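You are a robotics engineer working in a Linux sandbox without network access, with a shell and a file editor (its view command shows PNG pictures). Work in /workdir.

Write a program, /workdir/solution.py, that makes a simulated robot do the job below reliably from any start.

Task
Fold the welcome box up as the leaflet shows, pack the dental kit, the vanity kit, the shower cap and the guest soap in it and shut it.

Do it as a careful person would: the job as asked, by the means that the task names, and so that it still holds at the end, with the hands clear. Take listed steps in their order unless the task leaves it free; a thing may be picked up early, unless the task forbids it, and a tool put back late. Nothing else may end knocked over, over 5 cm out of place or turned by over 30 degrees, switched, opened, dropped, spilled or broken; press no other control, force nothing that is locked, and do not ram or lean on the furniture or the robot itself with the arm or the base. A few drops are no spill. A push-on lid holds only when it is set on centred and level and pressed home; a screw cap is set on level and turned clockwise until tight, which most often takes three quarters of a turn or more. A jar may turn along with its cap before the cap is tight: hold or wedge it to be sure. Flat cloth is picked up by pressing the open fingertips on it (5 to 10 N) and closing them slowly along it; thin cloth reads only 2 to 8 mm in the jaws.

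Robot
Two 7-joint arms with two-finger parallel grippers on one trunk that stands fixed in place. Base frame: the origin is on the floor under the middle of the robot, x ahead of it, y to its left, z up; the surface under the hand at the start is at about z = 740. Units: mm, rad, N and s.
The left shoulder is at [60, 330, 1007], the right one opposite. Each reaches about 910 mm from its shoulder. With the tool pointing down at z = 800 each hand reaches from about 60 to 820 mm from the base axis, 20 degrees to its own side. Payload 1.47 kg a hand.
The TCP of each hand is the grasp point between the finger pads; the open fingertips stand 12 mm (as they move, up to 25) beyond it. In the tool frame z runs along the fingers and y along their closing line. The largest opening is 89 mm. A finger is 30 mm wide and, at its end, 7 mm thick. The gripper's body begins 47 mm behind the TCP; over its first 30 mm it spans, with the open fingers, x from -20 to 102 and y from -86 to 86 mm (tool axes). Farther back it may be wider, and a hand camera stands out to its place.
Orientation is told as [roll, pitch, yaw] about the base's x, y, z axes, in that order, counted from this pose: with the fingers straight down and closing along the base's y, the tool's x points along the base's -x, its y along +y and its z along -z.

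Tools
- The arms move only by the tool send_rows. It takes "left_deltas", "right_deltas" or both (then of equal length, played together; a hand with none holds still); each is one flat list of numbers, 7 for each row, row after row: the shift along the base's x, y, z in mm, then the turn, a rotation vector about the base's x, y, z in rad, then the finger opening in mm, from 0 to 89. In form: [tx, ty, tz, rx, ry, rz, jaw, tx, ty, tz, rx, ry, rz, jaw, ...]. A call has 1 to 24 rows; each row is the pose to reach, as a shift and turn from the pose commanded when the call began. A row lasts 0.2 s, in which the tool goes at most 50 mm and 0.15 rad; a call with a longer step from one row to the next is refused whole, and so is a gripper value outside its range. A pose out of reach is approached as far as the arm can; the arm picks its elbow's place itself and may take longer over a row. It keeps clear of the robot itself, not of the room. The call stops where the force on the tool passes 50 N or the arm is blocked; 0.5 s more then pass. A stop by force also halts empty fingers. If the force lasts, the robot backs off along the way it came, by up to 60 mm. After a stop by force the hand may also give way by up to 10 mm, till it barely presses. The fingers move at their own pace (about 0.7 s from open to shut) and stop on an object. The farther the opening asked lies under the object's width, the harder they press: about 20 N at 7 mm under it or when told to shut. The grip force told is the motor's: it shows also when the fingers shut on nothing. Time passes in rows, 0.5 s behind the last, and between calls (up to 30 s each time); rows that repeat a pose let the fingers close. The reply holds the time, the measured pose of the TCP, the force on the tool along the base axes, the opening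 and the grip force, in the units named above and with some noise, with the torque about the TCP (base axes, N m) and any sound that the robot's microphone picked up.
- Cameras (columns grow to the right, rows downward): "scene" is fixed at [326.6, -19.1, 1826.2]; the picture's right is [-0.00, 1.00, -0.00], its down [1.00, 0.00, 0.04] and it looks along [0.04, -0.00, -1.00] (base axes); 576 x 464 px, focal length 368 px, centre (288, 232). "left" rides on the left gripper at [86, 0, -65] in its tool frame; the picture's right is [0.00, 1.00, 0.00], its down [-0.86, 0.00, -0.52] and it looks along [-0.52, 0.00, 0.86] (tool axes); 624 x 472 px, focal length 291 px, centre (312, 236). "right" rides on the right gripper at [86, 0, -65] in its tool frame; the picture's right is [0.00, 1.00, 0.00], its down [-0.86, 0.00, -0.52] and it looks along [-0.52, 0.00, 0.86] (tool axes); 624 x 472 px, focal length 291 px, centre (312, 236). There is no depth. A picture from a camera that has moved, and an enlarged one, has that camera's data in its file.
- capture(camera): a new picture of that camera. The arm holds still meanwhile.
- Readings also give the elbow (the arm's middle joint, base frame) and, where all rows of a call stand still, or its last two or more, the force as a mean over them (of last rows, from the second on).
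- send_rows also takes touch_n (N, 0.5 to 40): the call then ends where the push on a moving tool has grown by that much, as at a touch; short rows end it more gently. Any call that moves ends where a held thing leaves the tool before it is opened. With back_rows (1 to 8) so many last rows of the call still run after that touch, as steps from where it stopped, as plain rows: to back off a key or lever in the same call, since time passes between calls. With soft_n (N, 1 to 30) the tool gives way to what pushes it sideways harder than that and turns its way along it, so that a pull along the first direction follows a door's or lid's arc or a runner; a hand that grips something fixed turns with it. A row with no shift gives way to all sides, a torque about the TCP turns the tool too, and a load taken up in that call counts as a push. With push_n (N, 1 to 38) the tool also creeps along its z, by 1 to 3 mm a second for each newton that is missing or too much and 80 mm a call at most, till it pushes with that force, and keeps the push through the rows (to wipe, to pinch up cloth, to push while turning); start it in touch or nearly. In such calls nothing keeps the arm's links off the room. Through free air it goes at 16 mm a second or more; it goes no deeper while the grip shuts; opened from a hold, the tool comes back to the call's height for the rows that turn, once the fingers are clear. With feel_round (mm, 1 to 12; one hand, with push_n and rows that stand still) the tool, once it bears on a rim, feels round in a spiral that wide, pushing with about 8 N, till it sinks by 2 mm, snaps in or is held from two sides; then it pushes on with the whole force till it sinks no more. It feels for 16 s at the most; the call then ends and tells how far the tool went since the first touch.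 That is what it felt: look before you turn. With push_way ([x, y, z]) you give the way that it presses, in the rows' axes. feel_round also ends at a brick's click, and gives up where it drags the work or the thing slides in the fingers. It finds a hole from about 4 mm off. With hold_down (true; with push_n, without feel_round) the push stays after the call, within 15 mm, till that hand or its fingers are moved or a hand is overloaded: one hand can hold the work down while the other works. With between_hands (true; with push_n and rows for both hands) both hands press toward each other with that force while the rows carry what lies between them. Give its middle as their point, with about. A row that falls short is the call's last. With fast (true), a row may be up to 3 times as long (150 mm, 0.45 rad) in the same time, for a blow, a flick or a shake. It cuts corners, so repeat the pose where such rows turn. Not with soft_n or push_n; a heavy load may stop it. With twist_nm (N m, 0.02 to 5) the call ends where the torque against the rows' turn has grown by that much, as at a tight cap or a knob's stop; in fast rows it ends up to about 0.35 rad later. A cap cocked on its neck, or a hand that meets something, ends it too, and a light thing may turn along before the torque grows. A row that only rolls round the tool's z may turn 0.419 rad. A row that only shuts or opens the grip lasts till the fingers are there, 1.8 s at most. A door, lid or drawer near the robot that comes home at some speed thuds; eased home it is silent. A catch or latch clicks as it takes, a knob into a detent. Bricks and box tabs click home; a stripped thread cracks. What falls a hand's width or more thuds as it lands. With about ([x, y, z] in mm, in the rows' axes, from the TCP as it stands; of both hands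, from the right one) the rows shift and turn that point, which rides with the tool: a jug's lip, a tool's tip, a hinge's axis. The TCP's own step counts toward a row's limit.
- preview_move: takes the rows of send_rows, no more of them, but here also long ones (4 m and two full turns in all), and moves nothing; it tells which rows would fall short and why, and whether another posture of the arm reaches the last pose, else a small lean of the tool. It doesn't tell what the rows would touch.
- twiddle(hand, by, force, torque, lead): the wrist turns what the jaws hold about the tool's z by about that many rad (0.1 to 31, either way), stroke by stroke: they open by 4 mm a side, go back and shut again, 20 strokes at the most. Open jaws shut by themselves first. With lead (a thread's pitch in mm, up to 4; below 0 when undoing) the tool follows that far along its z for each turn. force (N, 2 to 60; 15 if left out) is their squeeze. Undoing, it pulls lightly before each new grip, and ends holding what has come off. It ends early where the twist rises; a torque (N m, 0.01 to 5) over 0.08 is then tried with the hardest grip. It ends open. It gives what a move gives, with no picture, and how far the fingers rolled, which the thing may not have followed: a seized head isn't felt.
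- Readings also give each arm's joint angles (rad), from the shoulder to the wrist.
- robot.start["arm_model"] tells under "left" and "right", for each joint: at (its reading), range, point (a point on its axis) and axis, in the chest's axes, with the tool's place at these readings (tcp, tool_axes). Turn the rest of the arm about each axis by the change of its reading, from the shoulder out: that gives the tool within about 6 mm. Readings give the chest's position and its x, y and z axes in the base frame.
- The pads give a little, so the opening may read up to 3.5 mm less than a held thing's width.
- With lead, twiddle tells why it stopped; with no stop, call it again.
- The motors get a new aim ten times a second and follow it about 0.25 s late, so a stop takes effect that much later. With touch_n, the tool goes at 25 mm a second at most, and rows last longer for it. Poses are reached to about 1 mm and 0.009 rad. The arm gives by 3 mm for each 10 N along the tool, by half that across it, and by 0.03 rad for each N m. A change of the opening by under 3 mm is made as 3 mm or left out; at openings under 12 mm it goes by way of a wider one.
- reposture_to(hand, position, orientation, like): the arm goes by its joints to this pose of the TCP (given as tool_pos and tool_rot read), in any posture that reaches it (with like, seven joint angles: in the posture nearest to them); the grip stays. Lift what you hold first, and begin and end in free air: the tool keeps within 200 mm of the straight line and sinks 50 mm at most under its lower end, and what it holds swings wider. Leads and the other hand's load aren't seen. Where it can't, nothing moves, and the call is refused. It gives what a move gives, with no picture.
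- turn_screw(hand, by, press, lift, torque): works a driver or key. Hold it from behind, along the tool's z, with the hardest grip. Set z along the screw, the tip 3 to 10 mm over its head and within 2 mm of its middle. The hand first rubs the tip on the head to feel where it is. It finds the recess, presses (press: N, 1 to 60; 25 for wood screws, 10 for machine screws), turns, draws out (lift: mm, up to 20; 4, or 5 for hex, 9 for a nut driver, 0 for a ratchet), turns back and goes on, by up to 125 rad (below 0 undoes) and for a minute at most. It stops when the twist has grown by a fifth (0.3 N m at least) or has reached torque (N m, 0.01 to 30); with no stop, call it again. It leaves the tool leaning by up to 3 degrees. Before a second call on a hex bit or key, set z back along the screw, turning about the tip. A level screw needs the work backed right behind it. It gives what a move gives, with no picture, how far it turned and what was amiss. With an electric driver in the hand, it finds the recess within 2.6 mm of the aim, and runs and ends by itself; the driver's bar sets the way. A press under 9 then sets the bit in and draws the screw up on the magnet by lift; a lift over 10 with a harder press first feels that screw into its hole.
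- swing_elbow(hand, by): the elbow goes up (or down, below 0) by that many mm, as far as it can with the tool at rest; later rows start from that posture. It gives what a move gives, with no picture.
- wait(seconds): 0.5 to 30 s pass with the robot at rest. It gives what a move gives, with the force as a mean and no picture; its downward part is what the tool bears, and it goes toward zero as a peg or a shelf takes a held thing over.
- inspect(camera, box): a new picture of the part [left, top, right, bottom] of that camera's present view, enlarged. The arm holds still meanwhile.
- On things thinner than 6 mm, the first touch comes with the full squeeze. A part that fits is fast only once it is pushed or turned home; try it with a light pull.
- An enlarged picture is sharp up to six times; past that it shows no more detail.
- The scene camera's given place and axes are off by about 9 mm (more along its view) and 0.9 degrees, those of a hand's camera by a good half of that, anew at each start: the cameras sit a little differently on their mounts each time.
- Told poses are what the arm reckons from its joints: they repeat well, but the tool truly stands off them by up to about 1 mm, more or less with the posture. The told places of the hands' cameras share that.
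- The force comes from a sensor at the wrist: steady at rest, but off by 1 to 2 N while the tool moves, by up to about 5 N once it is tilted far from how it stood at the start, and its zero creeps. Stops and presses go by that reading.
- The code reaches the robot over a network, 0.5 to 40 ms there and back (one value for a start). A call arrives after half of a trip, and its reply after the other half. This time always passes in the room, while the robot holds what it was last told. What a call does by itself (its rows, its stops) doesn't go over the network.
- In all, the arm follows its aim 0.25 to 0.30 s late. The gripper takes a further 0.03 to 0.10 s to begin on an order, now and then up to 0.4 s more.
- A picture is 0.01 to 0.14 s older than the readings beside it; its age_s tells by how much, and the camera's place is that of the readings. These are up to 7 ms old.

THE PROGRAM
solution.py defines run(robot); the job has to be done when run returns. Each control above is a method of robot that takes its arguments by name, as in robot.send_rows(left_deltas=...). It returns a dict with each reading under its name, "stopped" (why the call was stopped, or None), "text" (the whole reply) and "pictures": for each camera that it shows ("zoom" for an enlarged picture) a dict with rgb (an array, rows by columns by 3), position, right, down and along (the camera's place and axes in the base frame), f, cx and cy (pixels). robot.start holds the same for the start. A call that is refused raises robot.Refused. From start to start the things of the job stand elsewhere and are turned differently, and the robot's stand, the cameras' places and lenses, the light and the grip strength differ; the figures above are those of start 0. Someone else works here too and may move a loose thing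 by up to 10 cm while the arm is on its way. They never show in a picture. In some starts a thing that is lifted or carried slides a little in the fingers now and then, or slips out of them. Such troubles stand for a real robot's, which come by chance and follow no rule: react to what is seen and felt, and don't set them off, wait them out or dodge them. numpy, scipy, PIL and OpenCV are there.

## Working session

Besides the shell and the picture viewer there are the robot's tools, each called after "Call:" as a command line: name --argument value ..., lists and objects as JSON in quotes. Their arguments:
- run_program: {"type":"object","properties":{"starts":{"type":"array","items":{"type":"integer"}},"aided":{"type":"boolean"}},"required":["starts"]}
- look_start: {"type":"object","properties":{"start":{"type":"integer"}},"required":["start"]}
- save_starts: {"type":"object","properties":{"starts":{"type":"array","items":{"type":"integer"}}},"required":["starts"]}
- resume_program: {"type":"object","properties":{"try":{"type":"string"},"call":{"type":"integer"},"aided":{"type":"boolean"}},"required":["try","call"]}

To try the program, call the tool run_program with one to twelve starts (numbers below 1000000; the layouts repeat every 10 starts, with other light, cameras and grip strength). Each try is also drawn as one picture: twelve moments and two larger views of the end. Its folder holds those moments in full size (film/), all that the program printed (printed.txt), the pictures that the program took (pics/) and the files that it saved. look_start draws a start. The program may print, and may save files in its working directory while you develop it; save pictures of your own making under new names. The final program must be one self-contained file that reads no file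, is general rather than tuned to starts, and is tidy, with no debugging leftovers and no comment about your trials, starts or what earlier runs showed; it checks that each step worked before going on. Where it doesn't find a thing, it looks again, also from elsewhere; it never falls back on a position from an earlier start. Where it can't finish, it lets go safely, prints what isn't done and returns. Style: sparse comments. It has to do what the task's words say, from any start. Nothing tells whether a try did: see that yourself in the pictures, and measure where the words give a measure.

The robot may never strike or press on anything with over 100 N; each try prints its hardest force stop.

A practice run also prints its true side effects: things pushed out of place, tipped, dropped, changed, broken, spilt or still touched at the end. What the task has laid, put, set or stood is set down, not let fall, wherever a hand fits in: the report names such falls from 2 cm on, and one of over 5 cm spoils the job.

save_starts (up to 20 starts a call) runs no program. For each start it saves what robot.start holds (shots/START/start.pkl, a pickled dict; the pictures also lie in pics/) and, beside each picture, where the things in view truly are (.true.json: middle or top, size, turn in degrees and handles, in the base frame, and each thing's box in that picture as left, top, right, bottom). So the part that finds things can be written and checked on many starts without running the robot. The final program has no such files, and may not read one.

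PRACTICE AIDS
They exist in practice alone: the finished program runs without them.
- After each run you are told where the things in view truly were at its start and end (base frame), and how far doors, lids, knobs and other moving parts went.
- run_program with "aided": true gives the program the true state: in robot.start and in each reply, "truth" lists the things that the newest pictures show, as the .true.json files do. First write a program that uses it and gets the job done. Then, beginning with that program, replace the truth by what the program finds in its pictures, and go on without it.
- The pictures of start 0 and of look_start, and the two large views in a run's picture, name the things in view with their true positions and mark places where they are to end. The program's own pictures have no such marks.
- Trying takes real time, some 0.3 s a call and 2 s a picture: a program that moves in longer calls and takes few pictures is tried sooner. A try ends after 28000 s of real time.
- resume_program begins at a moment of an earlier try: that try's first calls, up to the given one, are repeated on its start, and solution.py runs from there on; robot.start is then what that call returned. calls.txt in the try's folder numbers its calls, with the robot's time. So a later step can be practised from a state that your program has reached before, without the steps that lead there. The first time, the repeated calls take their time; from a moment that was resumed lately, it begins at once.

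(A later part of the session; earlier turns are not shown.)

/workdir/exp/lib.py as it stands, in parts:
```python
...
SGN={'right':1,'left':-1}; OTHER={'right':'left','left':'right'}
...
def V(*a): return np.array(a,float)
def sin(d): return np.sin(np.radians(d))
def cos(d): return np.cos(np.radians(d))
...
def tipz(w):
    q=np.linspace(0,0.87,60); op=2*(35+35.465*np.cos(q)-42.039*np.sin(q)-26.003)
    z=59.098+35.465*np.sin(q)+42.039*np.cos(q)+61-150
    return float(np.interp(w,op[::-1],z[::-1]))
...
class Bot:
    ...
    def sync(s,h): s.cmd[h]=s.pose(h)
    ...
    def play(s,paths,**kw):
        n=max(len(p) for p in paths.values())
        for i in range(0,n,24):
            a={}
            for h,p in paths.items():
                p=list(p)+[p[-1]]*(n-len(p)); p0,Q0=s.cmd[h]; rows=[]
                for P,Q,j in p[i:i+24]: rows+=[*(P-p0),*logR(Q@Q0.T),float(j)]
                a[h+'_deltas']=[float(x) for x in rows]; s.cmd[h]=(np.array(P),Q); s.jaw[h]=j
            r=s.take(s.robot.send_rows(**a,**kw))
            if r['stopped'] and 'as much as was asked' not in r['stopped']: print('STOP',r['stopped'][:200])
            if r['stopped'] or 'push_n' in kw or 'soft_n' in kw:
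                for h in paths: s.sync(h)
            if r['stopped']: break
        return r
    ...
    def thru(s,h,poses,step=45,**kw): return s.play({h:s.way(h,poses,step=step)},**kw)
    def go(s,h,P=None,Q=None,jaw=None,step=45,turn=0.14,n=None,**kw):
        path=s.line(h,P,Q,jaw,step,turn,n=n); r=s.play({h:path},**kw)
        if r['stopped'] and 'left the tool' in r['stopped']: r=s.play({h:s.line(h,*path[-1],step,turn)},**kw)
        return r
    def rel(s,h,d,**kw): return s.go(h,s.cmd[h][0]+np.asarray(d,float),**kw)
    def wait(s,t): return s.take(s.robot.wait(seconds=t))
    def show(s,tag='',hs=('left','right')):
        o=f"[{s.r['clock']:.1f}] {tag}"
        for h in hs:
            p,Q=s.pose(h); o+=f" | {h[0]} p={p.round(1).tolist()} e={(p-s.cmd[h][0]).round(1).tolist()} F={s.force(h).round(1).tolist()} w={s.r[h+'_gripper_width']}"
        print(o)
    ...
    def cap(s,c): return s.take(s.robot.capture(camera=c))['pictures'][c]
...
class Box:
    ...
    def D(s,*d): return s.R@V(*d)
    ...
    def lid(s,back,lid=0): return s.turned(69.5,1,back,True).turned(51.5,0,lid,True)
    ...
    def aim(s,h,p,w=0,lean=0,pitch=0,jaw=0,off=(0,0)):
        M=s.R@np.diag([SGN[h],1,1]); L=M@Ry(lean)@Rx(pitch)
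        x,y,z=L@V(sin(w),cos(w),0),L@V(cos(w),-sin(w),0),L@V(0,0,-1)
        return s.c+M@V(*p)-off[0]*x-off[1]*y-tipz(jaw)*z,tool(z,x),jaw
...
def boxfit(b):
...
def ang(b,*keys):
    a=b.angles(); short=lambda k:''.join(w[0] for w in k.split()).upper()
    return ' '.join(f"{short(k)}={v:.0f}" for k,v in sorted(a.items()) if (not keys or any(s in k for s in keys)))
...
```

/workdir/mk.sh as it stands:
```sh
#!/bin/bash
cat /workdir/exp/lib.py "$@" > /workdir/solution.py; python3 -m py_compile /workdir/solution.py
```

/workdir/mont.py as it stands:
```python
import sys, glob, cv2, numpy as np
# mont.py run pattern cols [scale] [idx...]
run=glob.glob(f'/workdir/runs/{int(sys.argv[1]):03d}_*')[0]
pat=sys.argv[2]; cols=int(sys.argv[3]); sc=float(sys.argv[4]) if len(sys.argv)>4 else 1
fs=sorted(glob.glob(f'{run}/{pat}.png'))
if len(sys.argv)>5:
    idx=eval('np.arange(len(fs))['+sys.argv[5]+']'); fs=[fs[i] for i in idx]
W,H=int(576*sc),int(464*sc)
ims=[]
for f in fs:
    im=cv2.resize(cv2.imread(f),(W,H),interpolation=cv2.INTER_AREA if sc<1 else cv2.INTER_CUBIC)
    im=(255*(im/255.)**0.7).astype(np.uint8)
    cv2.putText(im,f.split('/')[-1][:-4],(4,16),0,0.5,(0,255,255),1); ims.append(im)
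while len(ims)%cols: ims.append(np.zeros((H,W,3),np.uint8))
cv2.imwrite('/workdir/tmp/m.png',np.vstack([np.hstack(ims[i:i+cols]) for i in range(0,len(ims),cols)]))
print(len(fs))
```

Call:
resume_program --try "027_start1" --call 107 --aided true

```text
start 1: the program ran to its end; ended at 241 s after 40 calls; force stops 0; side effects: amenity lid is still touched; amenity left dust is still touched; picture: runs/028_start1/film.png
truly, at the start (base frame, mm): welcome box middle [532.0, -36.0, 741.0], turned -99.0 degrees; dental kit middle [653.0, -293.0, 749.0], turned -50.0 degrees; welcome box inside top [533.0, -37.0, 742.0], turned -99.0 degrees; vanity kit middle [532.0, -319.0, 749.0], turned 63.0 degrees; shower cap middle [671.0, 208.0, 749.0], turned -153.0 degrees; guest soap middle [515.0, 182.0, 749.0], turned 1.0 degrees; welcome box right front ear middle [418.0, -142.0, 741.0], turned to -0.0 degrees (shut 90.0, open 0.0); welcome box right side middle [514.0, -157.0, 741.0], turned to 0.0 degrees (shut 90.0, open 0.0); welcome box right back ear middle [608.0, -171.0, 741.0], turned to 0.0 degrees (shut 90.0, open 0.0); welcome box left front ear middle [455.0, 99.0, 741.0], turned to -0.0 degrees (shut 90.0, open 0.0); welcome box front wall middle [438.0, -22.0, 741.0], turned to -0.0 degrees (shut 90.0, open 0.0); welcome box wall top middle [410.0, -18.0, 741.0], turned to -0.0 degrees (shut 90.0, open 0.0); welcome box inner wall middle [382.0, -13.0, 741.0], turned to -0.0 degrees (shut 90.0, open 0.0); welcome box left side middle [551.0, 84.0, 741.0], turned to 0.0 degrees (shut 90.0, open 0.0); welcome box back wall middle [627.0, -51.0, 741.0], turned to -0.0 degrees (shut 90.0, open 0.0); welcome box right lid wing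 middle [704.0, -177.0, 741.0], turned to 0.0 degrees (shut 90.0, open 0.0)
truly, at the end (base frame, mm): welcome box middle [493.0, -8.0, 741.0], turned -87.0 degrees; dental kit middle [653.0, -293.0, 749.0], turned -50.0 degrees; welcome box inside top [494.0, -8.0, 742.0], turned -87.0 degrees; vanity kit middle [532.0, -319.0, 749.0], turned 63.0 degrees; shower cap middle [692.0, 226.0, 749.0], turned -141.0 degrees; guest soap middle [517.0, 203.0, 749.0], turned 4.0 degrees; welcome box left lid wing middle [565.0, 69.0, 862.0], turned to 172.0 degrees (shut 90.0, open 0.0); welcome box lid middle [572.0, -3.0, 859.0], turned to 9.1 degrees (shut 90.0, open 0.0); welcome box lid flap middle [551.0, -5.0, 924.0], turned to 92.2 degrees (shut 90.0, open 0.0); welcome box left back ear middle [556.0, 65.0, 768.0], turned to 89.0 degrees (shut 90.0, open 0.0); welcome box back wall middle [566.0, -4.0, 767.0], turned to 80.0 degrees (shut 90.0, open 0.0); welcome box left side middle [487.0, 89.0, 767.0], turned to 88.9 degrees (shut 90.0, open 0.0); welcome box right lid wing middle [557.0, -97.0, 863.0], turned to 91.0 degrees (shut 90.0, open 0.0); welcome box left front ear middle [422.0, 56.0, 767.0], turned to 89.6 degrees (shut 90.0, open 0.0); welcome box right back ear middle [564.0, -73.0, 768.0], turned to 89.0 degrees (shut 90.0, open 0.0); welcome box wall top middle [425.0, -11.0, 793.0], turned to 83.1 degrees (shut 90.0, open 0.0)
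truly, parts that move: welcome box right front ear turns from 90 (shut) to 0 (open) degrees: -0 at the start, -0 to 89.9 on the way, 89.6 at the end; welcome box right side turns from 90 (shut) to 0 (open) degrees: 0 at the start, 0 to 89 on the way, 88.9 at the end; welcome box right back ear turns from 90 (shut) to 0 (open) degrees: 0 at the start, 0 to 89.5 on the way, 89 at the end; welcome box left front ear turns from 90 (shut) to 0 (open) degrees: -0 at the start, -0 to 89.9 on the way, 89.6 at the end; welcome box front wall turns from 90 (shut) to 0 (open) degrees: -0 at the start, -0 to 90.4 on the way, 89.5 at the end; welcome box wall top turns from 90 (shut) to 0 (open) degrees: -0 at the start, -0 to 83.1 on the way, 83.1 at the end; welcome box inner wall turns from 90 (shut) to 0 (open) degrees: -0 at the start, -0 to 98.1 on the way, 96.1 at the end; welcome box left side turns from 90 (shut) to 0 (open) degrees: 0 at the start, 0 to 91.2 on the way, 88.9 at the end
-0.13, 0.01, 0.0] G=24.9 0.1 | l p=[566.0, 76.2, 871.7] e=[-0.8, 1.1, -0.8] F=[-2.1, 1.4, 0.3] w=7.2 | r p=[583.7, -153.4, 871.7] e=[0.2, -0.5, -0.8] F=[1.5, -2.4, 0.9] w=49.9
[215.4] 90 BW=80 LBE=89 LLW=172 L=9 LF=0 RBE=89 RLW=76 T=[0.04, 0.0, -0.11] [-0.12, 0.0, 0.04] G=25.3 0.2 | l p=[566.9, 76.4, 871.5] e=[0.1, 1.3, -1.0] F=[-0.7, 2.0, 0.3] w=7.2 | r p=[562.2, -124.5, 871.4] e=[0.2, -0.5, -1.1] F=[0.5, -3.3, 1.1] w=50.4
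[216.6] 135 BW=80 LBE=89 LLW=172 L=9 LF=0 RBE=89 RLW=124 T=[0.03, 0.04, 0.0] [-0.13, 0.01, 0.03] G=25.0 0.3 | l p=[567.0, 76.3, 871.6] e=[0.2, 1.2, -0.9] F=[-0.3, 2.2, 0.2] w=7.2 | r p=[568.2, -99.9, 871.5] e=[0.5, -0.3, -1.0] F=[-0.2, -2.9, 0.7] w=49.9
[217.5] in BW=80 LBE=89 LLW=172 L=9 LF=0 RBE=89 RLW=136 T=[-0.01, 0.04, 0.06] [-0.13, 0.0, 0.02] G=24.9 0.4 | l p=[566.7, 75.6, 871.8] e=[-0.1, 0.5, -0.7] F=[-0.1, 1.3, 0.3] w=7.2 | r p=[566.6, -89.2, 871.1] e=[-0.8, -0.2, -1.4] F=[-0.5, -2.5, 0.6] w=49.9
[219.1] crushed BW=80 LBE=89 LLW=172 L=9 LF=0 RBE=89 RLW=172 T=[-0.02, 0.0, -0.06] [-0.1, 0.04, -0.07] G=25.1 24.9 | l p=[566.3, 75.1, 871.8] e=[-0.5, 0.0, -0.7] F=[-1.3, -0.5, 0.5] w=7.2 | r p=[567.4, -89.9, 871.6] e=[0.0, 0.7, -0.9] F=[0.5, -0.7, 0.7] w=6.0
[219.1]  BW=80 LBE=89 LLW=172 L=9 LF=0 RBE=89 RLW=172 T=[-0.02, 0.0, -0.06] [-0.1, 0.04, -0.07] G=25.1 24.9 | l p=[566.3, 75.1, 871.8] e=[-0.5, 0.0, -0.7] F=[-1.3, -0.5, 0.5] w=7.2 | r p=[567.4, -89.9, 871.6] e=[0.0, 0.7, -0.9] F=[0.5, -0.7, 0.7] w=6.0
[222.5] right off BW=81 LBE=89 LLW=172 L=8 LF=0 RBE=89 RLW=91 T=[-0.04, 0.05, 0.03] [-0.1, 0.01, -0.03] G=25.2 0.1 | l p=[566.5, 75.3, 871.6] e=[-0.3, 0.2, -0.9] F=[-0.6, -0.2, 0.2] w=7.2 | r p=[568.1, -190.2, 871.3] e=[0.4, 1.0, -1.2] F=[-0.1, -0.9, 0.7] w=60.0
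[231.7] flap 90 BW=80 LBE=89 LLW=172 L=9 LF=90 RBE=89 RLW=91 T=[0.08, -0.03, -0.13] [0.07, -0.03, -0.01] G=24.9 19.0 | l p=[566.4, 75.5, 871.4] e=[-0.4, 0.4, -1.1] F=[-1.7, -0.4, 0.4] w=7.2 | r p=[535.7, -56.7, 949.4] e=[0.4, 1.2, -0.5] F=[1.0, -0.2, 1.8] w=0.0
[233.5] flap 168 BW=79 LBE=89 LLW=172 L=10 LF=156 RBE=89 RLW=91 T=[0.02, 0.13, 0.15] [0.02, -0.01, -0.01] G=25.3 19.3 | l p=[566.9, 75.9, 871.4] e=[0.1, 0.8, -1.1] F=[1.1, 1.1, 0.1] w=7.2 | r p=[550.0, -36.5, 917.2] e=[0.4, 1.3, -0.6] F=[-2.1, -1.3, 1.7] w=0.0
[241.0] flap rest BW=80 LBE=89 LLW=172 L=9 LF=92 RBE=89 RLW=91 T=[-0.04, 0.06, 0.04] [0.01, 0.01, -0.01] G=25.3 19.1 | l p=[566.5, 75.3, 871.6] e=[-0.3, 0.2, -0.9] F=[-0.6, -0.2, 0.3] w=7.2 | r p=[559.1, -37.3, 997.9] e=[0.9, 0.5, -0.4] F=[0.0, -0.1, -0.3] w=0.0
```

```bash
cd /workdir; head -16 runs/028_start1/printed.txt | cut -c1-290; python3 mont.py 28 'pics/*' 4 0.75; tail -1 runs/028_start1/calls.txt
```

```text
[190.7] deep L=1 LF=0 RBE=90 RLW=-4 T=[-0.02, 0.02, 0.06] [-0.17, -0.04, 0.12] G=24.6 21.4 | l p=[429.3, 22.5, 779.5] e=[-0.6, 0.8, -0.2] F=[-0.9, 2.3, 1.2] w=6.5 | r p=[568.0, -97.3, 872.1] e=[0.6, -0.7, -0.4] F=[0.4, -3.6, 1.1] w=2.4
[192.9] free L=6 LF=0 RBE=89 RLW=-5 T=[0.03, 0.02, -0.01] [-0.09, 0.01, -0.02] G=0.0 21.4 | l p=[429.8, 22.6, 849.1] e=[-0.1, 0.9, -0.6] F=[0.2, -0.2, 0.2] w=30.5 | r p=[567.8, -96.5, 872.1] e=[0.4, 0.1, -0.4] F=[0.0, -1.2, 0.6] w=2.4
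Box(491.9,-5.2,-90.5)
[200.9] beside BW=82 LBE=89 LLW=0 L=7 LF=0 RBE=89 RLW=-4 T=[-0.01, -0.01, 0.05] [-0.11, 0.04, -0.01] G=0.0 21.2 | l p=[616.1, 198.0, 872.2] e=[-0.3, 0.4, -0.3] F=[-0.5, 0.2, 0.0] w=50.4 | r p=[567.8, -96.5, 872.1] e=[0.4, 0.1, -0.4] F=[-0.1, -1.5, 0.5] w=1.9
[202.4] 30 BW=82 LBE=89 LLW=21 L=8 LF=0 RBE=89 RLW=-1 T=[0.01, -0.02, 0.0] [-0.09, 0.05, 0.41] G=0.0 21.4 | l p=[582.5, 138.5, 872.2] e=[0.0, 1.0, -0.3] F=[1.9, 0.7, 0.0] w=49.9 | r p=[567.4, -96.6, 872.3] e=[-0.0, 0.0, -0.2] F=[-2.2, -2.0, 0.9] w=2.9
[203.8] 90 BW=82 LBE=89 LLW=84 L=8 LF=0 RBE=89 RLW=-2 T=[0.0, 0.01, 0.01] [-0.09, 0.05, 0.29] G=0.1 21.6 | l p=[561.3, 109.6, 871.5] e=[0.1, 1.2, -1.0] F=[0.7, 2.3, 0.3] w=50.9 | r p=[568.2, -97.9, 871.8] e=[0.8, -1.3, -0.7] F=[-1.2, -3.4, 0.7] w=2.4
[205.0] 135 BW=82 LBE=89 LLW=132 L=8 LF=0 RBE=89 RLW=-3 T=[0.0, -0.01, 0.0] [-0.08, 0.02, -0.05] G=0.5 21.2 | l p=[566.3, 85.2, 871.2] e=[-0.7, 1.1, -1.3] F=[-0.7, 1.9, 0.2] w=50.9 | r p=[568.7, -97.9, 871.7] e=[1.3, -1.3, -0.8] F=[0.3, -2.9, 0.3] w=1.9
[205.8] in BW=82 LBE=89 LLW=143 L=8 LF=0 RBE=89 RLW=-4 T=[-0.02, -0.01, 0.0] [-0.16, 0.04, -0.12] G=0.9 21.3 | l p=[566.5, 73.7, 871.9] e=[-0.3, 0.2, -0.6] F=[-1.2, 1.1, 0.5] w=50.9 | r p=[568.0, -96.0, 871.9] e=[0.6, 0.6, -0.6] F=[0.7, -2.4, 0.8] w=1.9
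[207.4] crushed BW=82 LBE=89 LLW=172 L=8 LF=0 RBE=89 RLW=-4 T=[0.01, -0.04, 0.0] [-0.09, 0.09, -0.08] G=24.7 21.0 | l p=[566.1, 74.3, 872.0] e=[-0.7, -0.8, -0.5] F=[-1.1, -2.1, 0.2] w=7.2 | r p=[567.7, -94.9, 871.9] e=[0.3, 1.7, -0.6] F=[0.5, 0.7, 0.6] w=1.9
[207.4]  BW=82 LBE=89 LLW=172 L=8 LF=0 RBE=89 RLW=-4 T=[0.01, -0.04, 0.0] [-0.09, 0.09, -0.08] G=24.7 21.0 | l p=[566.1, 74.3, 872.0] e=[-0.7, -0.8, -0.5] F=[-1.1, -2.1, 0.2] w=7.2 | r p=[567.7, -94.9, 871.9] e=[0.3, 1.7, -0.6] F=[0.5, 0.7, 0.6] w=1.9
[210.6] right off BW=81 LBE=89 LLW=172 L=8 LF=0 RBE=89 RLW=-1 T=[0.01, 0.05, 0.05] [-0.11, 0.01, -0.04] G=25.2 0.0 | l p=[566.2, 75.6, 871.9] e=[-0.6, 0.5, -0.6] F=[-0.5, -0.2, 0.4] w=7.2 | r p=[568.3, -212.1, 871.6] e=[0.5, 2.1, -0.9] F=[-0.1, -1.3, 0.7] w=40.1
[212.4] beside BW=81 LBE=89 LLW=172 L=8 LF=0 RBE=89 RLW=-1 T=[-0.01, 0.04, 0.03] [-0.12, 0.0, -0.06] G=25.3 0.1 | l p=[566.3, 75.7, 872.0] e=[-0.5, 0.6, -0.5] F=[-0.3, 0.0, 0.4] w=7.2 | r p=[617.8, -212.5, 872.1] e=[-0.0, 0.3, -0.4] F=[-0.3, -1.0, 0.8] w=49.9
[214.0] 30 BW=82 LBE=89 LLW=172 L=8 LF=0 RBE=89 RLW=16 T=[0.0, 0.05, -0.35] [-0.13, 0.01, 0.0] G=24.9 0.1 | l p=[566.0, 76.2, 871.7] e=[-0.8, 1.1, -0.8] F=[-2.1, 1.4, 0.3] w=7.2 | r p=[583.7, -153.4, 871.7] e=[0.2, -0.5, -0.8] F=[1.5, -2.4, 0.9] w=49.9
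[215.4] 90 BW=80 LBE=89 LLW=172 L=9 LF=0 RBE=89 RLW=76 T=[0.04, 0.0, -0.11] [-0.12, 0.0, 0.04] G=25.3 0.2 | l p=[566.9, 76.4, 871.5] e=[0.1, 1.3, -1.0] F=[-0.7, 2.0, 0.3] w=7.2 | r p=[562.2, -124.5, 871.4] e=[0.2, -0.5, -1.1] F=[0.5, -3.3, 1.1] w=50.4
[216.6] 135 BW=80 LBE=89 LLW=172 L=9 LF=0 RBE=89 RLW=124 T=[0.03, 0.04, 0.0] [-0.13, 0.01, 0.03] G=25.0 0.3 | l p=[567.0, 76.3, 871.6] e=[0.2, 1.2, -0.9] F=[-0.3, 2.2, 0.2] w=7.2 | r p=[568.2, -99.9, 871.5] e=[0.5, -0.3, -1.0] F=[-0.2, -2.9, 0.7] w=49.9
[217.5] in BW=80 LBE=89 LLW=172 L=9 LF=0 RBE=89 RLW=136 T=[-0.01, 0.04, 0.06] [-0.13, 0.0, 0.02] G=24.9 0.4 | l p=[566.7, 75.6, 871.8] e=[-0.1, 0.5, -0.7] F=[-0.1, 1.3, 0.3] w=7.2 | r p=[566.6, -89.2, 871.1] e=[-0.8, -0.2, -1.4] F=[-0.5, -2.5, 0.6] w=49.9
12
147 241.2 s capture
```

View /workdir/tmp/m.png

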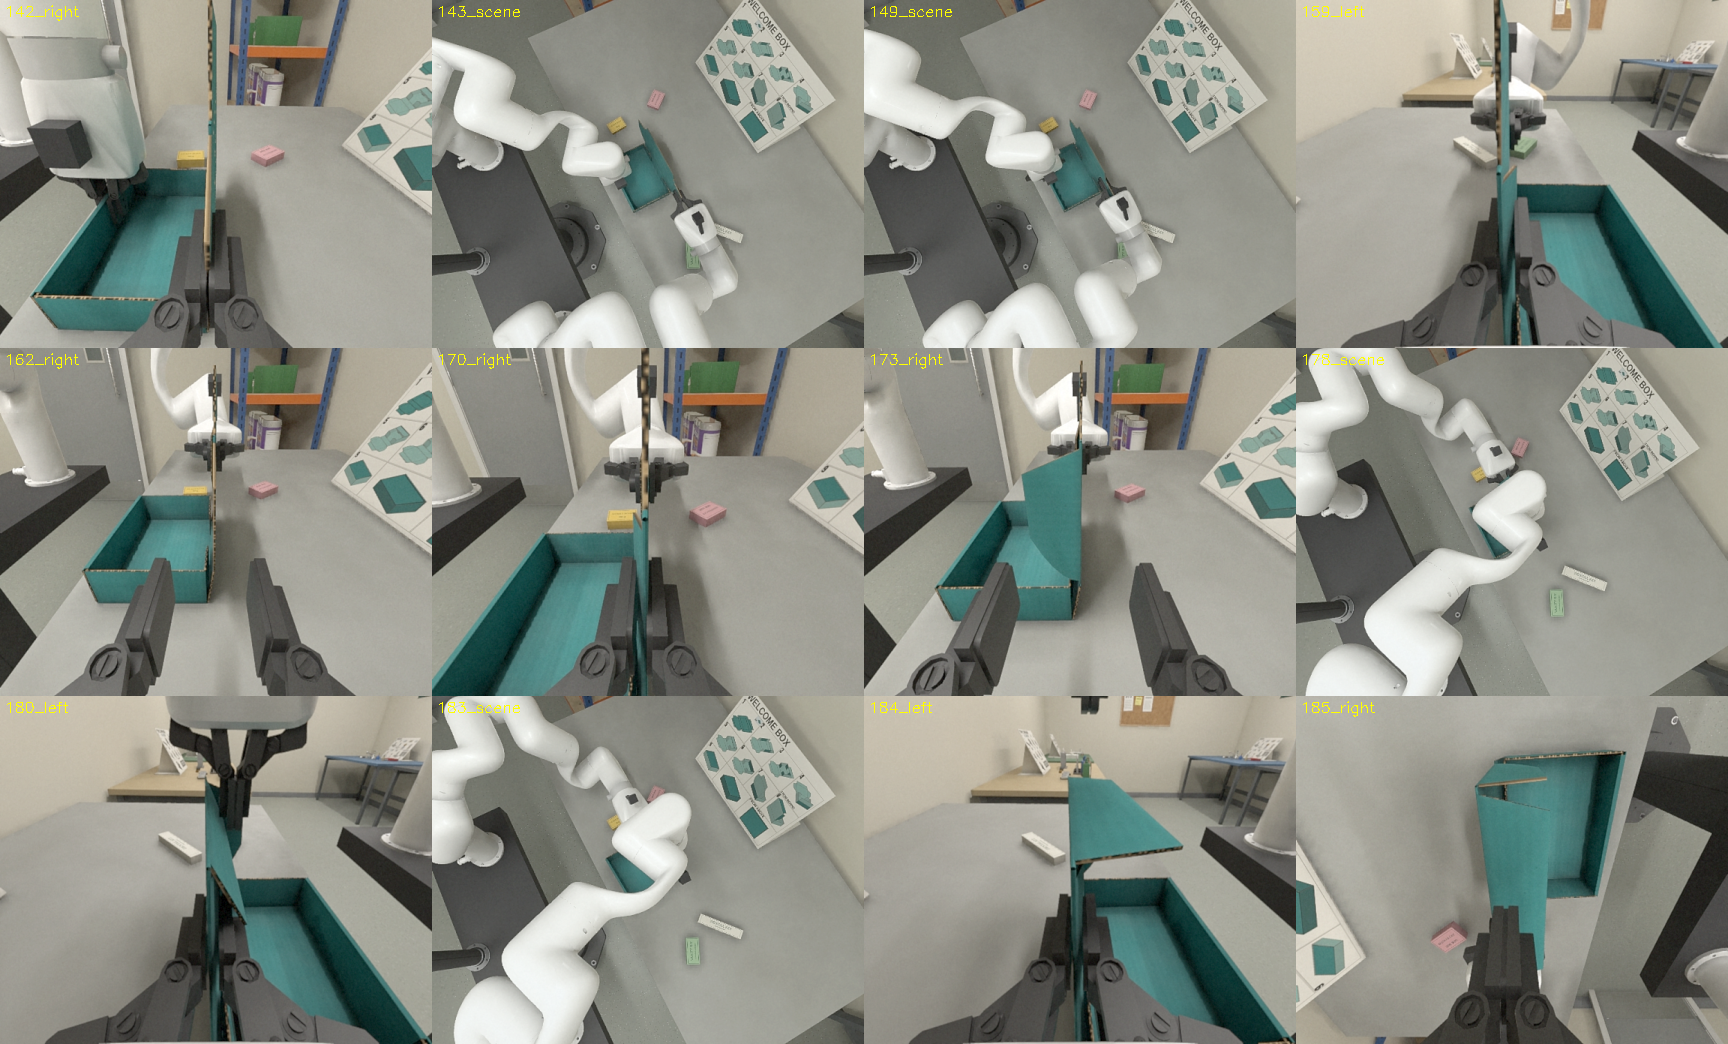

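```bash
cd /workdir; cat > exp/e10.py <<'E'
def wing(L,h,a,u=15,jaw=0,s=80): return L.aim(h,(92.5+u*cos(a),s,u*sin(a)),lean=90-a,jaw=jaw)
def lid_push(B,h,a,r=105,gap=0,X=20):
    Y=69.5+r*cos(a+90)+(1+gap)*sin(a+90); Z=52.5+r*sin(a+90)-(1+gap)*cos(a+90)
    Y+=np.interp(a,[0,29,80,90],[12,7,7,0])
    return B.aim(h,(X,Y,Z),w=90)
def run(robot):
    b=Bot(robot); b.cap('scene'); l,r='left','right'
    def A(t=''):
        b.show(t+' '+ang(b,'lid','flap','back wall','side'))
    B=Box((497.6,-8),-89.8); L=B.lid(90); b.jaw[l]=b.jaw[r]=0
    b.go(r,V(520,-300,1000))
    b.go(l,*wing(B.lid(70),l,0,-34,0))
    L=B.lid(66); b.go(l,*wing(L,l,0,-34,60),n=2); b.go(l,*wing(L,l,0,70,60)); b.wait(2); b.cap(l); b.cap('scene'); A('free')
    B=boxfit(b); print(B)
    F=lambda d,j:B.aim(l,(62+d*sin(40),-67.5,32+d*cos(40)),w=90,lean=40,jaw=j)
    b.thru(l,[(V(480,260,930),b.cmd[l][1],35),F(70,35),F(0,35)]); b.go(l,F(0,0)[0],jaw=0,n=2); A('held')
    T=lambda Y,Z:B.aim(r,(20,Y,Z),w=90)
    b.thru(r,[T(200,235),T(200,135)]); A('behind')
    b.thru(r,[T(150,145),T(110,155),lid_push(B,r,0)]); b.cap(l); A('up'); print(boxfit(b))
    b.thru(r,[lid_push(B,r,a) for a in (10,20,30,40)]); b.cap(l); A('40'); print(boxfit(b))
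    b.go(l,jaw=25,n=2); b.go(l,*F(110,25)); b.cap(l); b.cap('scene'); A('let go'); print(boxfit(b))
    for a in (50,60,68,74,80,86,90):
        b.go(r,*lid_push(B,r,a),n=2); b.cap(l); A(f'{a}')
    print(boxfit(b))
    b.wait(3)
    b.rel(r,[0,0,15],n=3); b.cap(l); A('15')
    b.rel(r,[0,0,80],n=4); b.wait(3); b.cap(l); b.cap('scene'); A('off')
E
./mk.sh exp/prim.py exp/e10.py
```

```text
(no output)
```

Call:
resume_program --try "028_start1" --call 147 --aided true

```text
start 1: the program ran to its end; ended at 286 s after 41 calls; force stops 0; side effects: none; picture: runs/029_start1/film.png
truly, at the start (base frame, mm): welcome box middle [532.0, -36.0, 741.0], turned -99.0 degrees; dental kit middle [653.0, -293.0, 749.0], turned -50.0 degrees; welcome box inside top [533.0, -37.0, 742.0], turned -99.0 degrees; vanity kit middle [532.0, -319.0, 749.0], turned 63.0 degrees; shower cap middle [671.0, 208.0, 749.0], turned -153.0 degrees; guest soap middle [515.0, 182.0, 749.0], turned 1.0 degrees; welcome box right front ear middle [418.0, -142.0, 741.0], turned to -0.0 degrees (shut 90.0, open 0.0); welcome box right side middle [514.0, -157.0, 741.0], turned to 0.0 degrees (shut 90.0, open 0.0); welcome box right back ear middle [608.0, -171.0, 741.0], turned to 0.0 degrees (shut 90.0, open 0.0); welcome box left front ear middle [455.0, 99.0, 741.0], turned to -0.0 degrees (shut 90.0, open 0.0); welcome box front wall middle [438.0, -22.0, 741.0], turned to -0.0 degrees (shut 90.0, open 0.0); welcome box wall top middle [410.0, -18.0, 741.0], turned to -0.0 degrees (shut 90.0, open 0.0); welcome box inner wall middle [382.0, -13.0, 741.0], turned to -0.0 degrees (shut 90.0, open 0.0); welcome box left side middle [551.0, 84.0, 741.0], turned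 to 0.0 degrees (shut 90.0, open 0.0); welcome box back wall middle [627.0, -51.0, 741.0], turned to -0.0 degrees (shut 90.0, open 0.0); welcome box right lid wing middle [704.0, -177.0, 741.0], turned to 0.0 degrees (shut 90.0, open 0.0)
truly, at the end (base frame, mm): welcome box middle [487.0, -53.0, 741.0], turned -69.0 degrees; dental kit middle [653.0, -293.0, 749.0], turned -50.0 degrees; welcome box inside top [488.0, -52.0, 742.0], turned -69.0 degrees; vanity kit middle [532.0, -319.0, 749.0], turned 63.0 degrees; shower cap middle [692.0, 226.0, 749.0], turned -141.0 degrees; guest soap middle [517.0, 203.0, 749.0], turned 4.0 degrees; welcome box left side middle [453.0, 37.0, 767.0], turned to 91.4 degrees (shut 90.0, open 0.0); welcome box left back ear middle [526.0, 35.0, 766.0], turned to 88.6 degrees (shut 90.0, open 0.0); welcome box wall top middle [424.0, -76.0, 793.0], turned to 83.2 degrees (shut 90.0, open 0.0); welcome box inner wall middle [426.0, -75.0, 768.0], turned to 96.0 degrees (shut 90.0, open 0.0); welcome box front wall middle [421.0, -77.0, 767.0], turned to 89.5 degrees (shut 90.0, open 0.0); welcome box left lid wing middle [601.0, 84.0, 830.0], turned to 103.5 degrees (shut 90.0, open 0.0); welcome box right side middle [521.0, -143.0, 767.0], turned to 88.9 degrees (shut 90.0, open 0.0); welcome box back wall middle [571.0, -21.0, 757.0], turned to 36.9 degrees (shut 90.0, open 0.0); welcome box right back ear middle [576.0, -92.0, 767.0], turned to 85.4 degrees (shut 90.0, open 0.0); welcome box right lid wing middle [664.0, -84.0, 830.0], turned to 91.0 degrees (shut 90.0, open 0.0)
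truly, parts that move: welcome box right front ear turns from 90 (shut) to 0 (open) degrees: -0 at the start, -0 to 89.6 on the way, 89.6 at the end; welcome box right side turns from 90 (shut) to 0 (open) degrees: 0 at the start, 0 to 89 on the way, 88.9 at the end; welcome box right back ear turns from 90 (shut) to 0 (open) degrees: 0 at the start, 0 to 89.5 on the way, 85.4 at the end; welcome box left front ear turns from 90 (shut) to 0 (open) degrees: -0 at the start, -0 to 89.6 on the way, 89.6 at the end; welcome box front wall turns from 90 (shut) to 0 (open) degrees: -0 at the start, -0 to 90 on the way, 89.5 at the end; welcome box wall top turns from 90 (shut) to 0 (open) degrees: -0 at the start, -0 to 83.2 on the way, 83.2 at the end; welcome box inner wall turns from 90 (shut) to 0 (open) degrees: -0 at the start, -0 to 98.1 on the way, 96 at the end; welcome box left side turns from 90 (shut) to 0 (open) degrees: 0 at the start, 0 to 91.4 on the way, 91.4 at the end
.0] e=[-0.1, 0.0, 0.3] F=[-0.2, 0.0, 0.0] w=0.0 | r p=[655.4, -2.9, 998.5] e=[-16.6, -34.8, 99.1] F=[-0.1, -0.2, -0.1] w=0.0
[264.1] up BW=37 LLW=104 LS=91 LF=92 RLW=91 | l p=[387.9, 54.0, 791.0] e=[-0.1, 0.1, 0.3] F=[-0.3, 0.0, -0.1] w=0.0 | r p=[542.5, -33.9, 1021.2] e=[-16.3, -34.2, 99.3] F=[-0.4, -0.1, -0.3] w=0.0
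Box(487.0,-52.7,-69.3)
[266.3] 40 BW=37 LLW=104 LS=91 RS=89 | l p=[388.1, 54.1, 791.1] e=[0.1, 0.2, 0.4] F=[-0.3, 0.1, 0.0] w=0.0 | r p=[472.5, -54.9, 997.7] e=[-16.3, -35.5, 99.8] F=[-0.2, -0.1, 0.1] w=0.0
Box(487.0,-52.6,-69.2)
[268.7] let go LLW=104 LS=91 LF=92 RS=89 | l p=[368.3, 122.7, 875.2] e=[-0.6, 0.4, -0.2] F=[-0.3, 0.1, -0.2] w=24.7 | r p=[472.4, -54.7, 997.8] e=[-16.4, -35.3, 99.9] F=[-0.3, -0.1, 0.2] w=0.0
Box(487.0,-52.6,-69.2)
[269.8] 50 BW=37 LLW=104 LS=91 RS=89 | l p=[368.6, 122.5, 875.3] e=[-0.3, 0.2, -0.1] F=[-0.2, -0.1, -0.1] w=24.7 | r p=[460.1, -57.8, 985.2] e=[-16.1, -34.9, 100.1] F=[-0.1, -0.1, 0.0] w=0.0
[270.8] 60 BW=37 LLW=104 LS=91 RS=89 | l p=[368.6, 122.6, 875.3] e=[-0.3, 0.3, -0.1] F=[-0.2, -0.1, -0.3] w=24.7 | r p=[449.7, -60.7, 971.0] e=[-16.3, -35.0, 100.8] F=[-0.2, 0.1, -0.1] w=0.0
[271.9] 68 BW=37 LLW=104 LS=91 RS=89 | l p=[368.6, 122.6, 875.3] e=[-0.3, 0.3, -0.1] F=[-0.2, 0.0, -0.1] w=24.7 | r p=[443.2, -62.8, 957.3] e=[-16.5, -35.3, 100.2] F=[-0.1, -0.1, 0.1] w=0.0
[272.9] 74 BW=37 LLW=104 LS=91 RS=89 | l p=[368.6, 122.5, 875.3] e=[-0.3, 0.2, -0.1] F=[-0.2, 0.0, -0.2] w=24.7 | r p=[439.9, -64.3, 947.0] e=[-16.2, -35.8, 100.2] F=[-0.1, -0.1, 0.2] w=0.0
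[273.9] 80 BW=37 LLW=104 LS=91 RS=89 | l p=[368.6, 122.5, 875.3] e=[-0.3, 0.2, -0.1] F=[-0.3, -0.2, -0.1] w=24.7 | r p=[437.7, -64.2, 936.0] e=[-15.9, -35.0, 99.9] F=[-0.2, 0.1, 0.1] w=0.0
[275.1] 86 BW=37 LLW=104 LS=91 RS=89 | l p=[368.6, 122.5, 875.3] e=[-0.3, 0.2, -0.1] F=[-0.2, -0.1, -0.1] w=24.7 | r p=[431.8, -65.9, 925.4] e=[-16.4, -35.2, 100.2] F=[-0.1, 0.1, 0.1] w=0.0
[276.1] 90 BW=37 LLW=104 LS=91 RS=89 | l p=[368.6, 122.6, 875.3] e=[-0.3, 0.3, -0.1] F=[-0.2, 0.0, -0.1] w=24.7 | r p=[429.1, -66.9, 917.7] e=[-16.1, -35.3, 99.8] F=[-0.1, 0.1, -0.2] w=0.0
Box(487.0,-52.6,-69.2)
[280.9] 15 BW=37 LLW=104 LS=91 RS=89 | l p=[368.6, 122.5, 875.3] e=[-0.3, 0.2, -0.1] F=[-0.3, 0.0, -0.3] w=24.7 | r p=[429.6, -66.6, 933.0] e=[-15.6, -35.0, 100.1] F=[-0.4, 0.0, -0.1] w=0.0
[285.9] off BW=37 LLW=104 LS=91 RS=89 | l p=[368.6, 122.5, 875.3] e=[-0.3, 0.2, -0.1] F=[-0.2, 0.0, -0.1] w=24.7 | r p=[429.6, -67.3, 1013.3] e=[-15.6, -35.7, 100.4] F=[-0.3, 0.1, 0.0] w=0.0
```

```bash
cd /workdir; head -8 runs/029_start1/printed.txt | cut -c1-290; python3 mont.py 29 'film/*' 4 0.75 ':12'; sed -n 148,160p runs/029_start1/calls.txt
```

```text
[249.6] free BW=38 LLW=104 LS=89 L=0 LF=92 RLW=91 | l p=[619.8, 176.0, 860.7] e=[-0.1, 0.1, -0.4] F=[-0.5, 0.0, 0.1] w=60.0 | r p=[519.7, -299.5, 999.7] e=[-0.3, 0.5, -0.3] F=[-0.2, -0.3, 0.0] w=0.0
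Box(474.0,-2.7,-74.4)
[259.8] held BW=37 LLW=104 LS=91 RS=89 | l p=[387.9, 54.4, 790.8] e=[-0.1, 0.5, 0.1] F=[-0.3, -0.1, 0.0] w=0.0 | r p=[519.7, -299.5, 999.7] e=[-0.3, 0.5, -0.3] F=[-0.1, 0.0, 0.2] w=0.0
NOTE right hand out of reach, approached as far as the arm can row 9 (row 9: the arm is stretched; short by 38.0 mm and 0.035 rad)
[262.4] behind BW=37 LLW=104 LS=91 L=0 LF=92 RLW=91 | l p=[387.9, 53.9, 791.0] e=[-0.1, 0.0, 0.3] F=[-0.2, 0.0, 0.0] w=0.0 | r p=[655.4, -2.9, 998.5] e=[-16.6, -34.8, 99.1] F=[-0.1, -0.2, -0.1] w=0.0
[264.1] up BW=37 LLW=104 LS=91 LF=92 RLW=91 | l p=[387.9, 54.0, 791.0] e=[-0.1, 0.1, 0.3] F=[-0.3, 0.0, -0.1] w=0.0 | r p=[542.5, -33.9, 1021.2] e=[-16.3, -34.2, 99.3] F=[-0.4, -0.1, -0.3] w=0.0
Box(487.0,-52.7,-69.3)
[266.3] 40 BW=37 LLW=104 LS=91 RS=89 | l p=[388.1, 54.1, 791.1] e=[0.1, 0.2, 0.4] F=[-0.3, 0.1, 0.0] w=0.0 | r p=[472.5, -54.9, 997.7] e=[-16.3, -35.5, 99.8] F=[-0.2, -0.1, 0.1] w=0.0
12
148 241.2 s capture
149 243.2 s send_rows
150 244.4 s send_rows
151 245.9 s send_rows
152 247.1 s send_rows
153 249.6 s wait
154 249.7 s capture
155 249.7 s capture
156 255.1 s send_rows
157 257.7 s send_rows
158 259.8 s send_rows
159 262.4 s send_rows
160 264.1 s send_rows
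```

View /workdir/tmp/m.png

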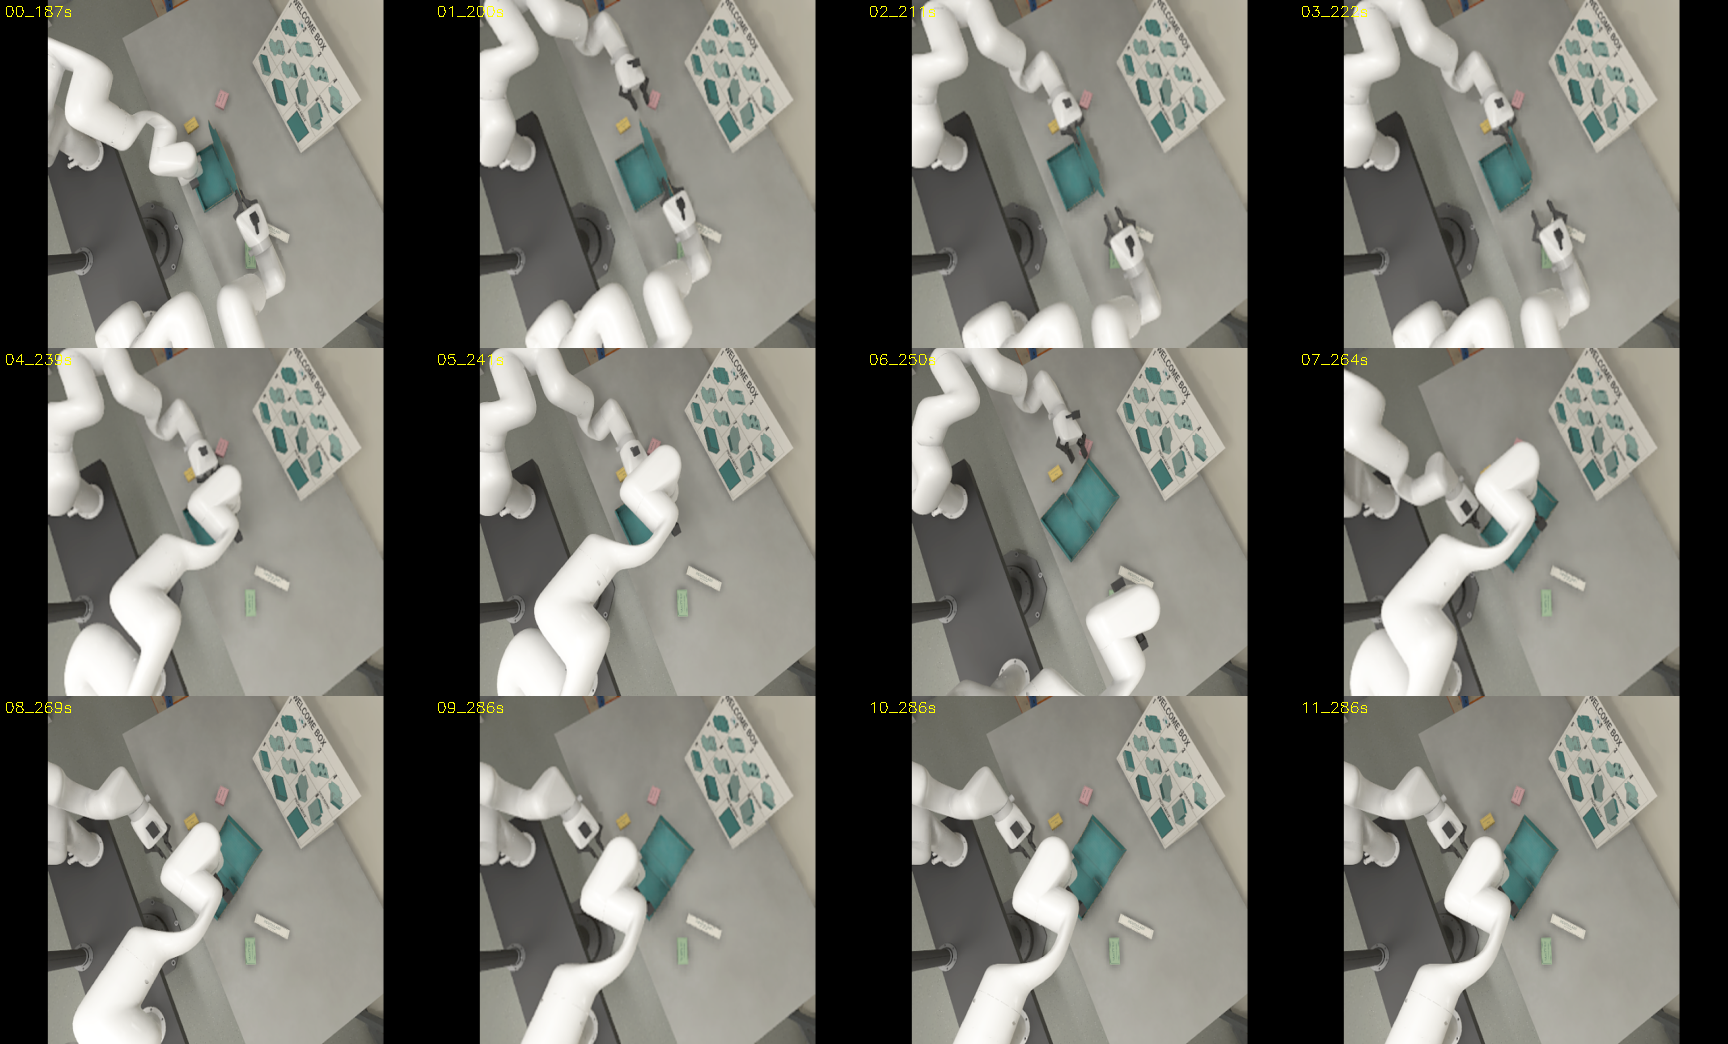

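```bash
cd /workdir; python3 - <<'E'
s=open('exp/lib.py').read()
s=s.replace("""            if r['stopped'] or 'push_n' in kw or 'soft_n' in kw:
                for h in paths: s.sync(h)
            if r['stopped']: break""","""            short=any('reach' in k for k in r)
            if r['stopped'] or short or 'push_n' in kw or 'soft_n' in kw:
                for h in paths: s.sync(h)
            if r['stopped'] or short: break""")
s+='''
TIP=np.array([(x,y*t,z) for x in (-15,15) for y in (-1,1) for t,z in ((7,0),(12,-9))],float)
def against(Q,p,n,gap=0):
    return p+n*(gap+np.max(-(TIP@Q.T)@n))-tipz(0)*Q[:,2],Q,0
'''
open('exp/lib.py','w').write(s)
E
cat > exp/e10.py <<'E'
def wing(L,h,a,u=15,jaw=0,s=80): return L.aim(h,(92.5+u*cos(a),s,u*sin(a)),lean=90-a,jaw=jaw)
def lid_push(B,h,a,s=110,gap=0):
    L=B.lid(min(a,90),max(a-90,0)); lean=np.interp(a,[85,130,165],[90,55,25]); X=np.interp(a,[90,150],[55,20])
    return against(B.aim(h,(0,0,0),w=-90,lean=lean)[1],L.P(SGN[h]*X,s,-1),L.D(0,0,-1),gap)
def run(robot):
    b=Bot(robot); b.cap('scene'); l,r='left','right'
    def A(t=''):
        b.show(t+' '+ang(b,'lid','flap','back wall','side'))
    B=Box((497.6,-8),-89.8); L=B.lid(90); b.jaw[l]=b.jaw[r]=0
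    b.go(r,V(520,-300,1000))
    b.thru(l,[wing(B.lid(a),l,0,-34,0) for a in (80,70,60,50,42)]); b.cap('scene'); A('lowered'); print(boxfit(b))
    L=B.lid(42); O=lambda X,j:L.aim(l,(X,80,j/2-4),lean=90,jaw=j)
    b.thru(l,[O(58,j) for j in (15,25,35,45,60)]); b.go(l,*O(150,60)); b.wait(2); b.cap(l); b.cap('scene'); A('free')
    B=boxfit(b); print(B)
    F=lambda d,j:B.aim(l,(52+d*sin(25),-67.5-(j>0)*8,30+d*cos(25)),w=90,lean=25,jaw=j)
    b.thru(l,[(V(480,260,930),b.cmd[l][1],32),F(70,32),F(0,32)]); b.go(l,F(0,0)[0],jaw=0,n=3); b.cap('scene'); A('held'); print(boxfit(b))
    P,Q,_=lid_push(B,r,30,115)
    b.thru(r,[(P+B.D(110,0,60),Q,0),(P+B.D(90,0,0),Q,0),(P,Q,0)]); b.cap(r); A('under')
    b.thru(r,[lid_push(B,r,a) for a in (40,50,60,70,80,90)]); b.cap(r); A('up'); print(boxfit(b))
    b.thru(r,[lid_push(B,r,a) for a in (100,110,120)]); b.cap(r); A('30'); print(boxfit(b))
    b.go(l,*F(0,25),n=2); b.go(l,*B.aim(l,(120,-140,120),w=90,lean=25,jaw=25)); b.cap(l); b.cap('scene'); A('let go'); print(boxfit(b))
    for a in (130,140,150,158,164,170,176,180):
        b.go(r,*lid_push(B,r,a),n=2); b.cap(r); A(f'{a}')
    print(boxfit(b))
    b.wait(3)
    b.rel(r,[0,0,15],n=3); b.cap(r); A('15')
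    b.rel(r,[0,0,80],n=4); b.wait(3); b.cap(r); b.cap('scene'); A('off')
E
./mk.sh exp/prim.py exp/e10.py
```

```text
(no output)
```

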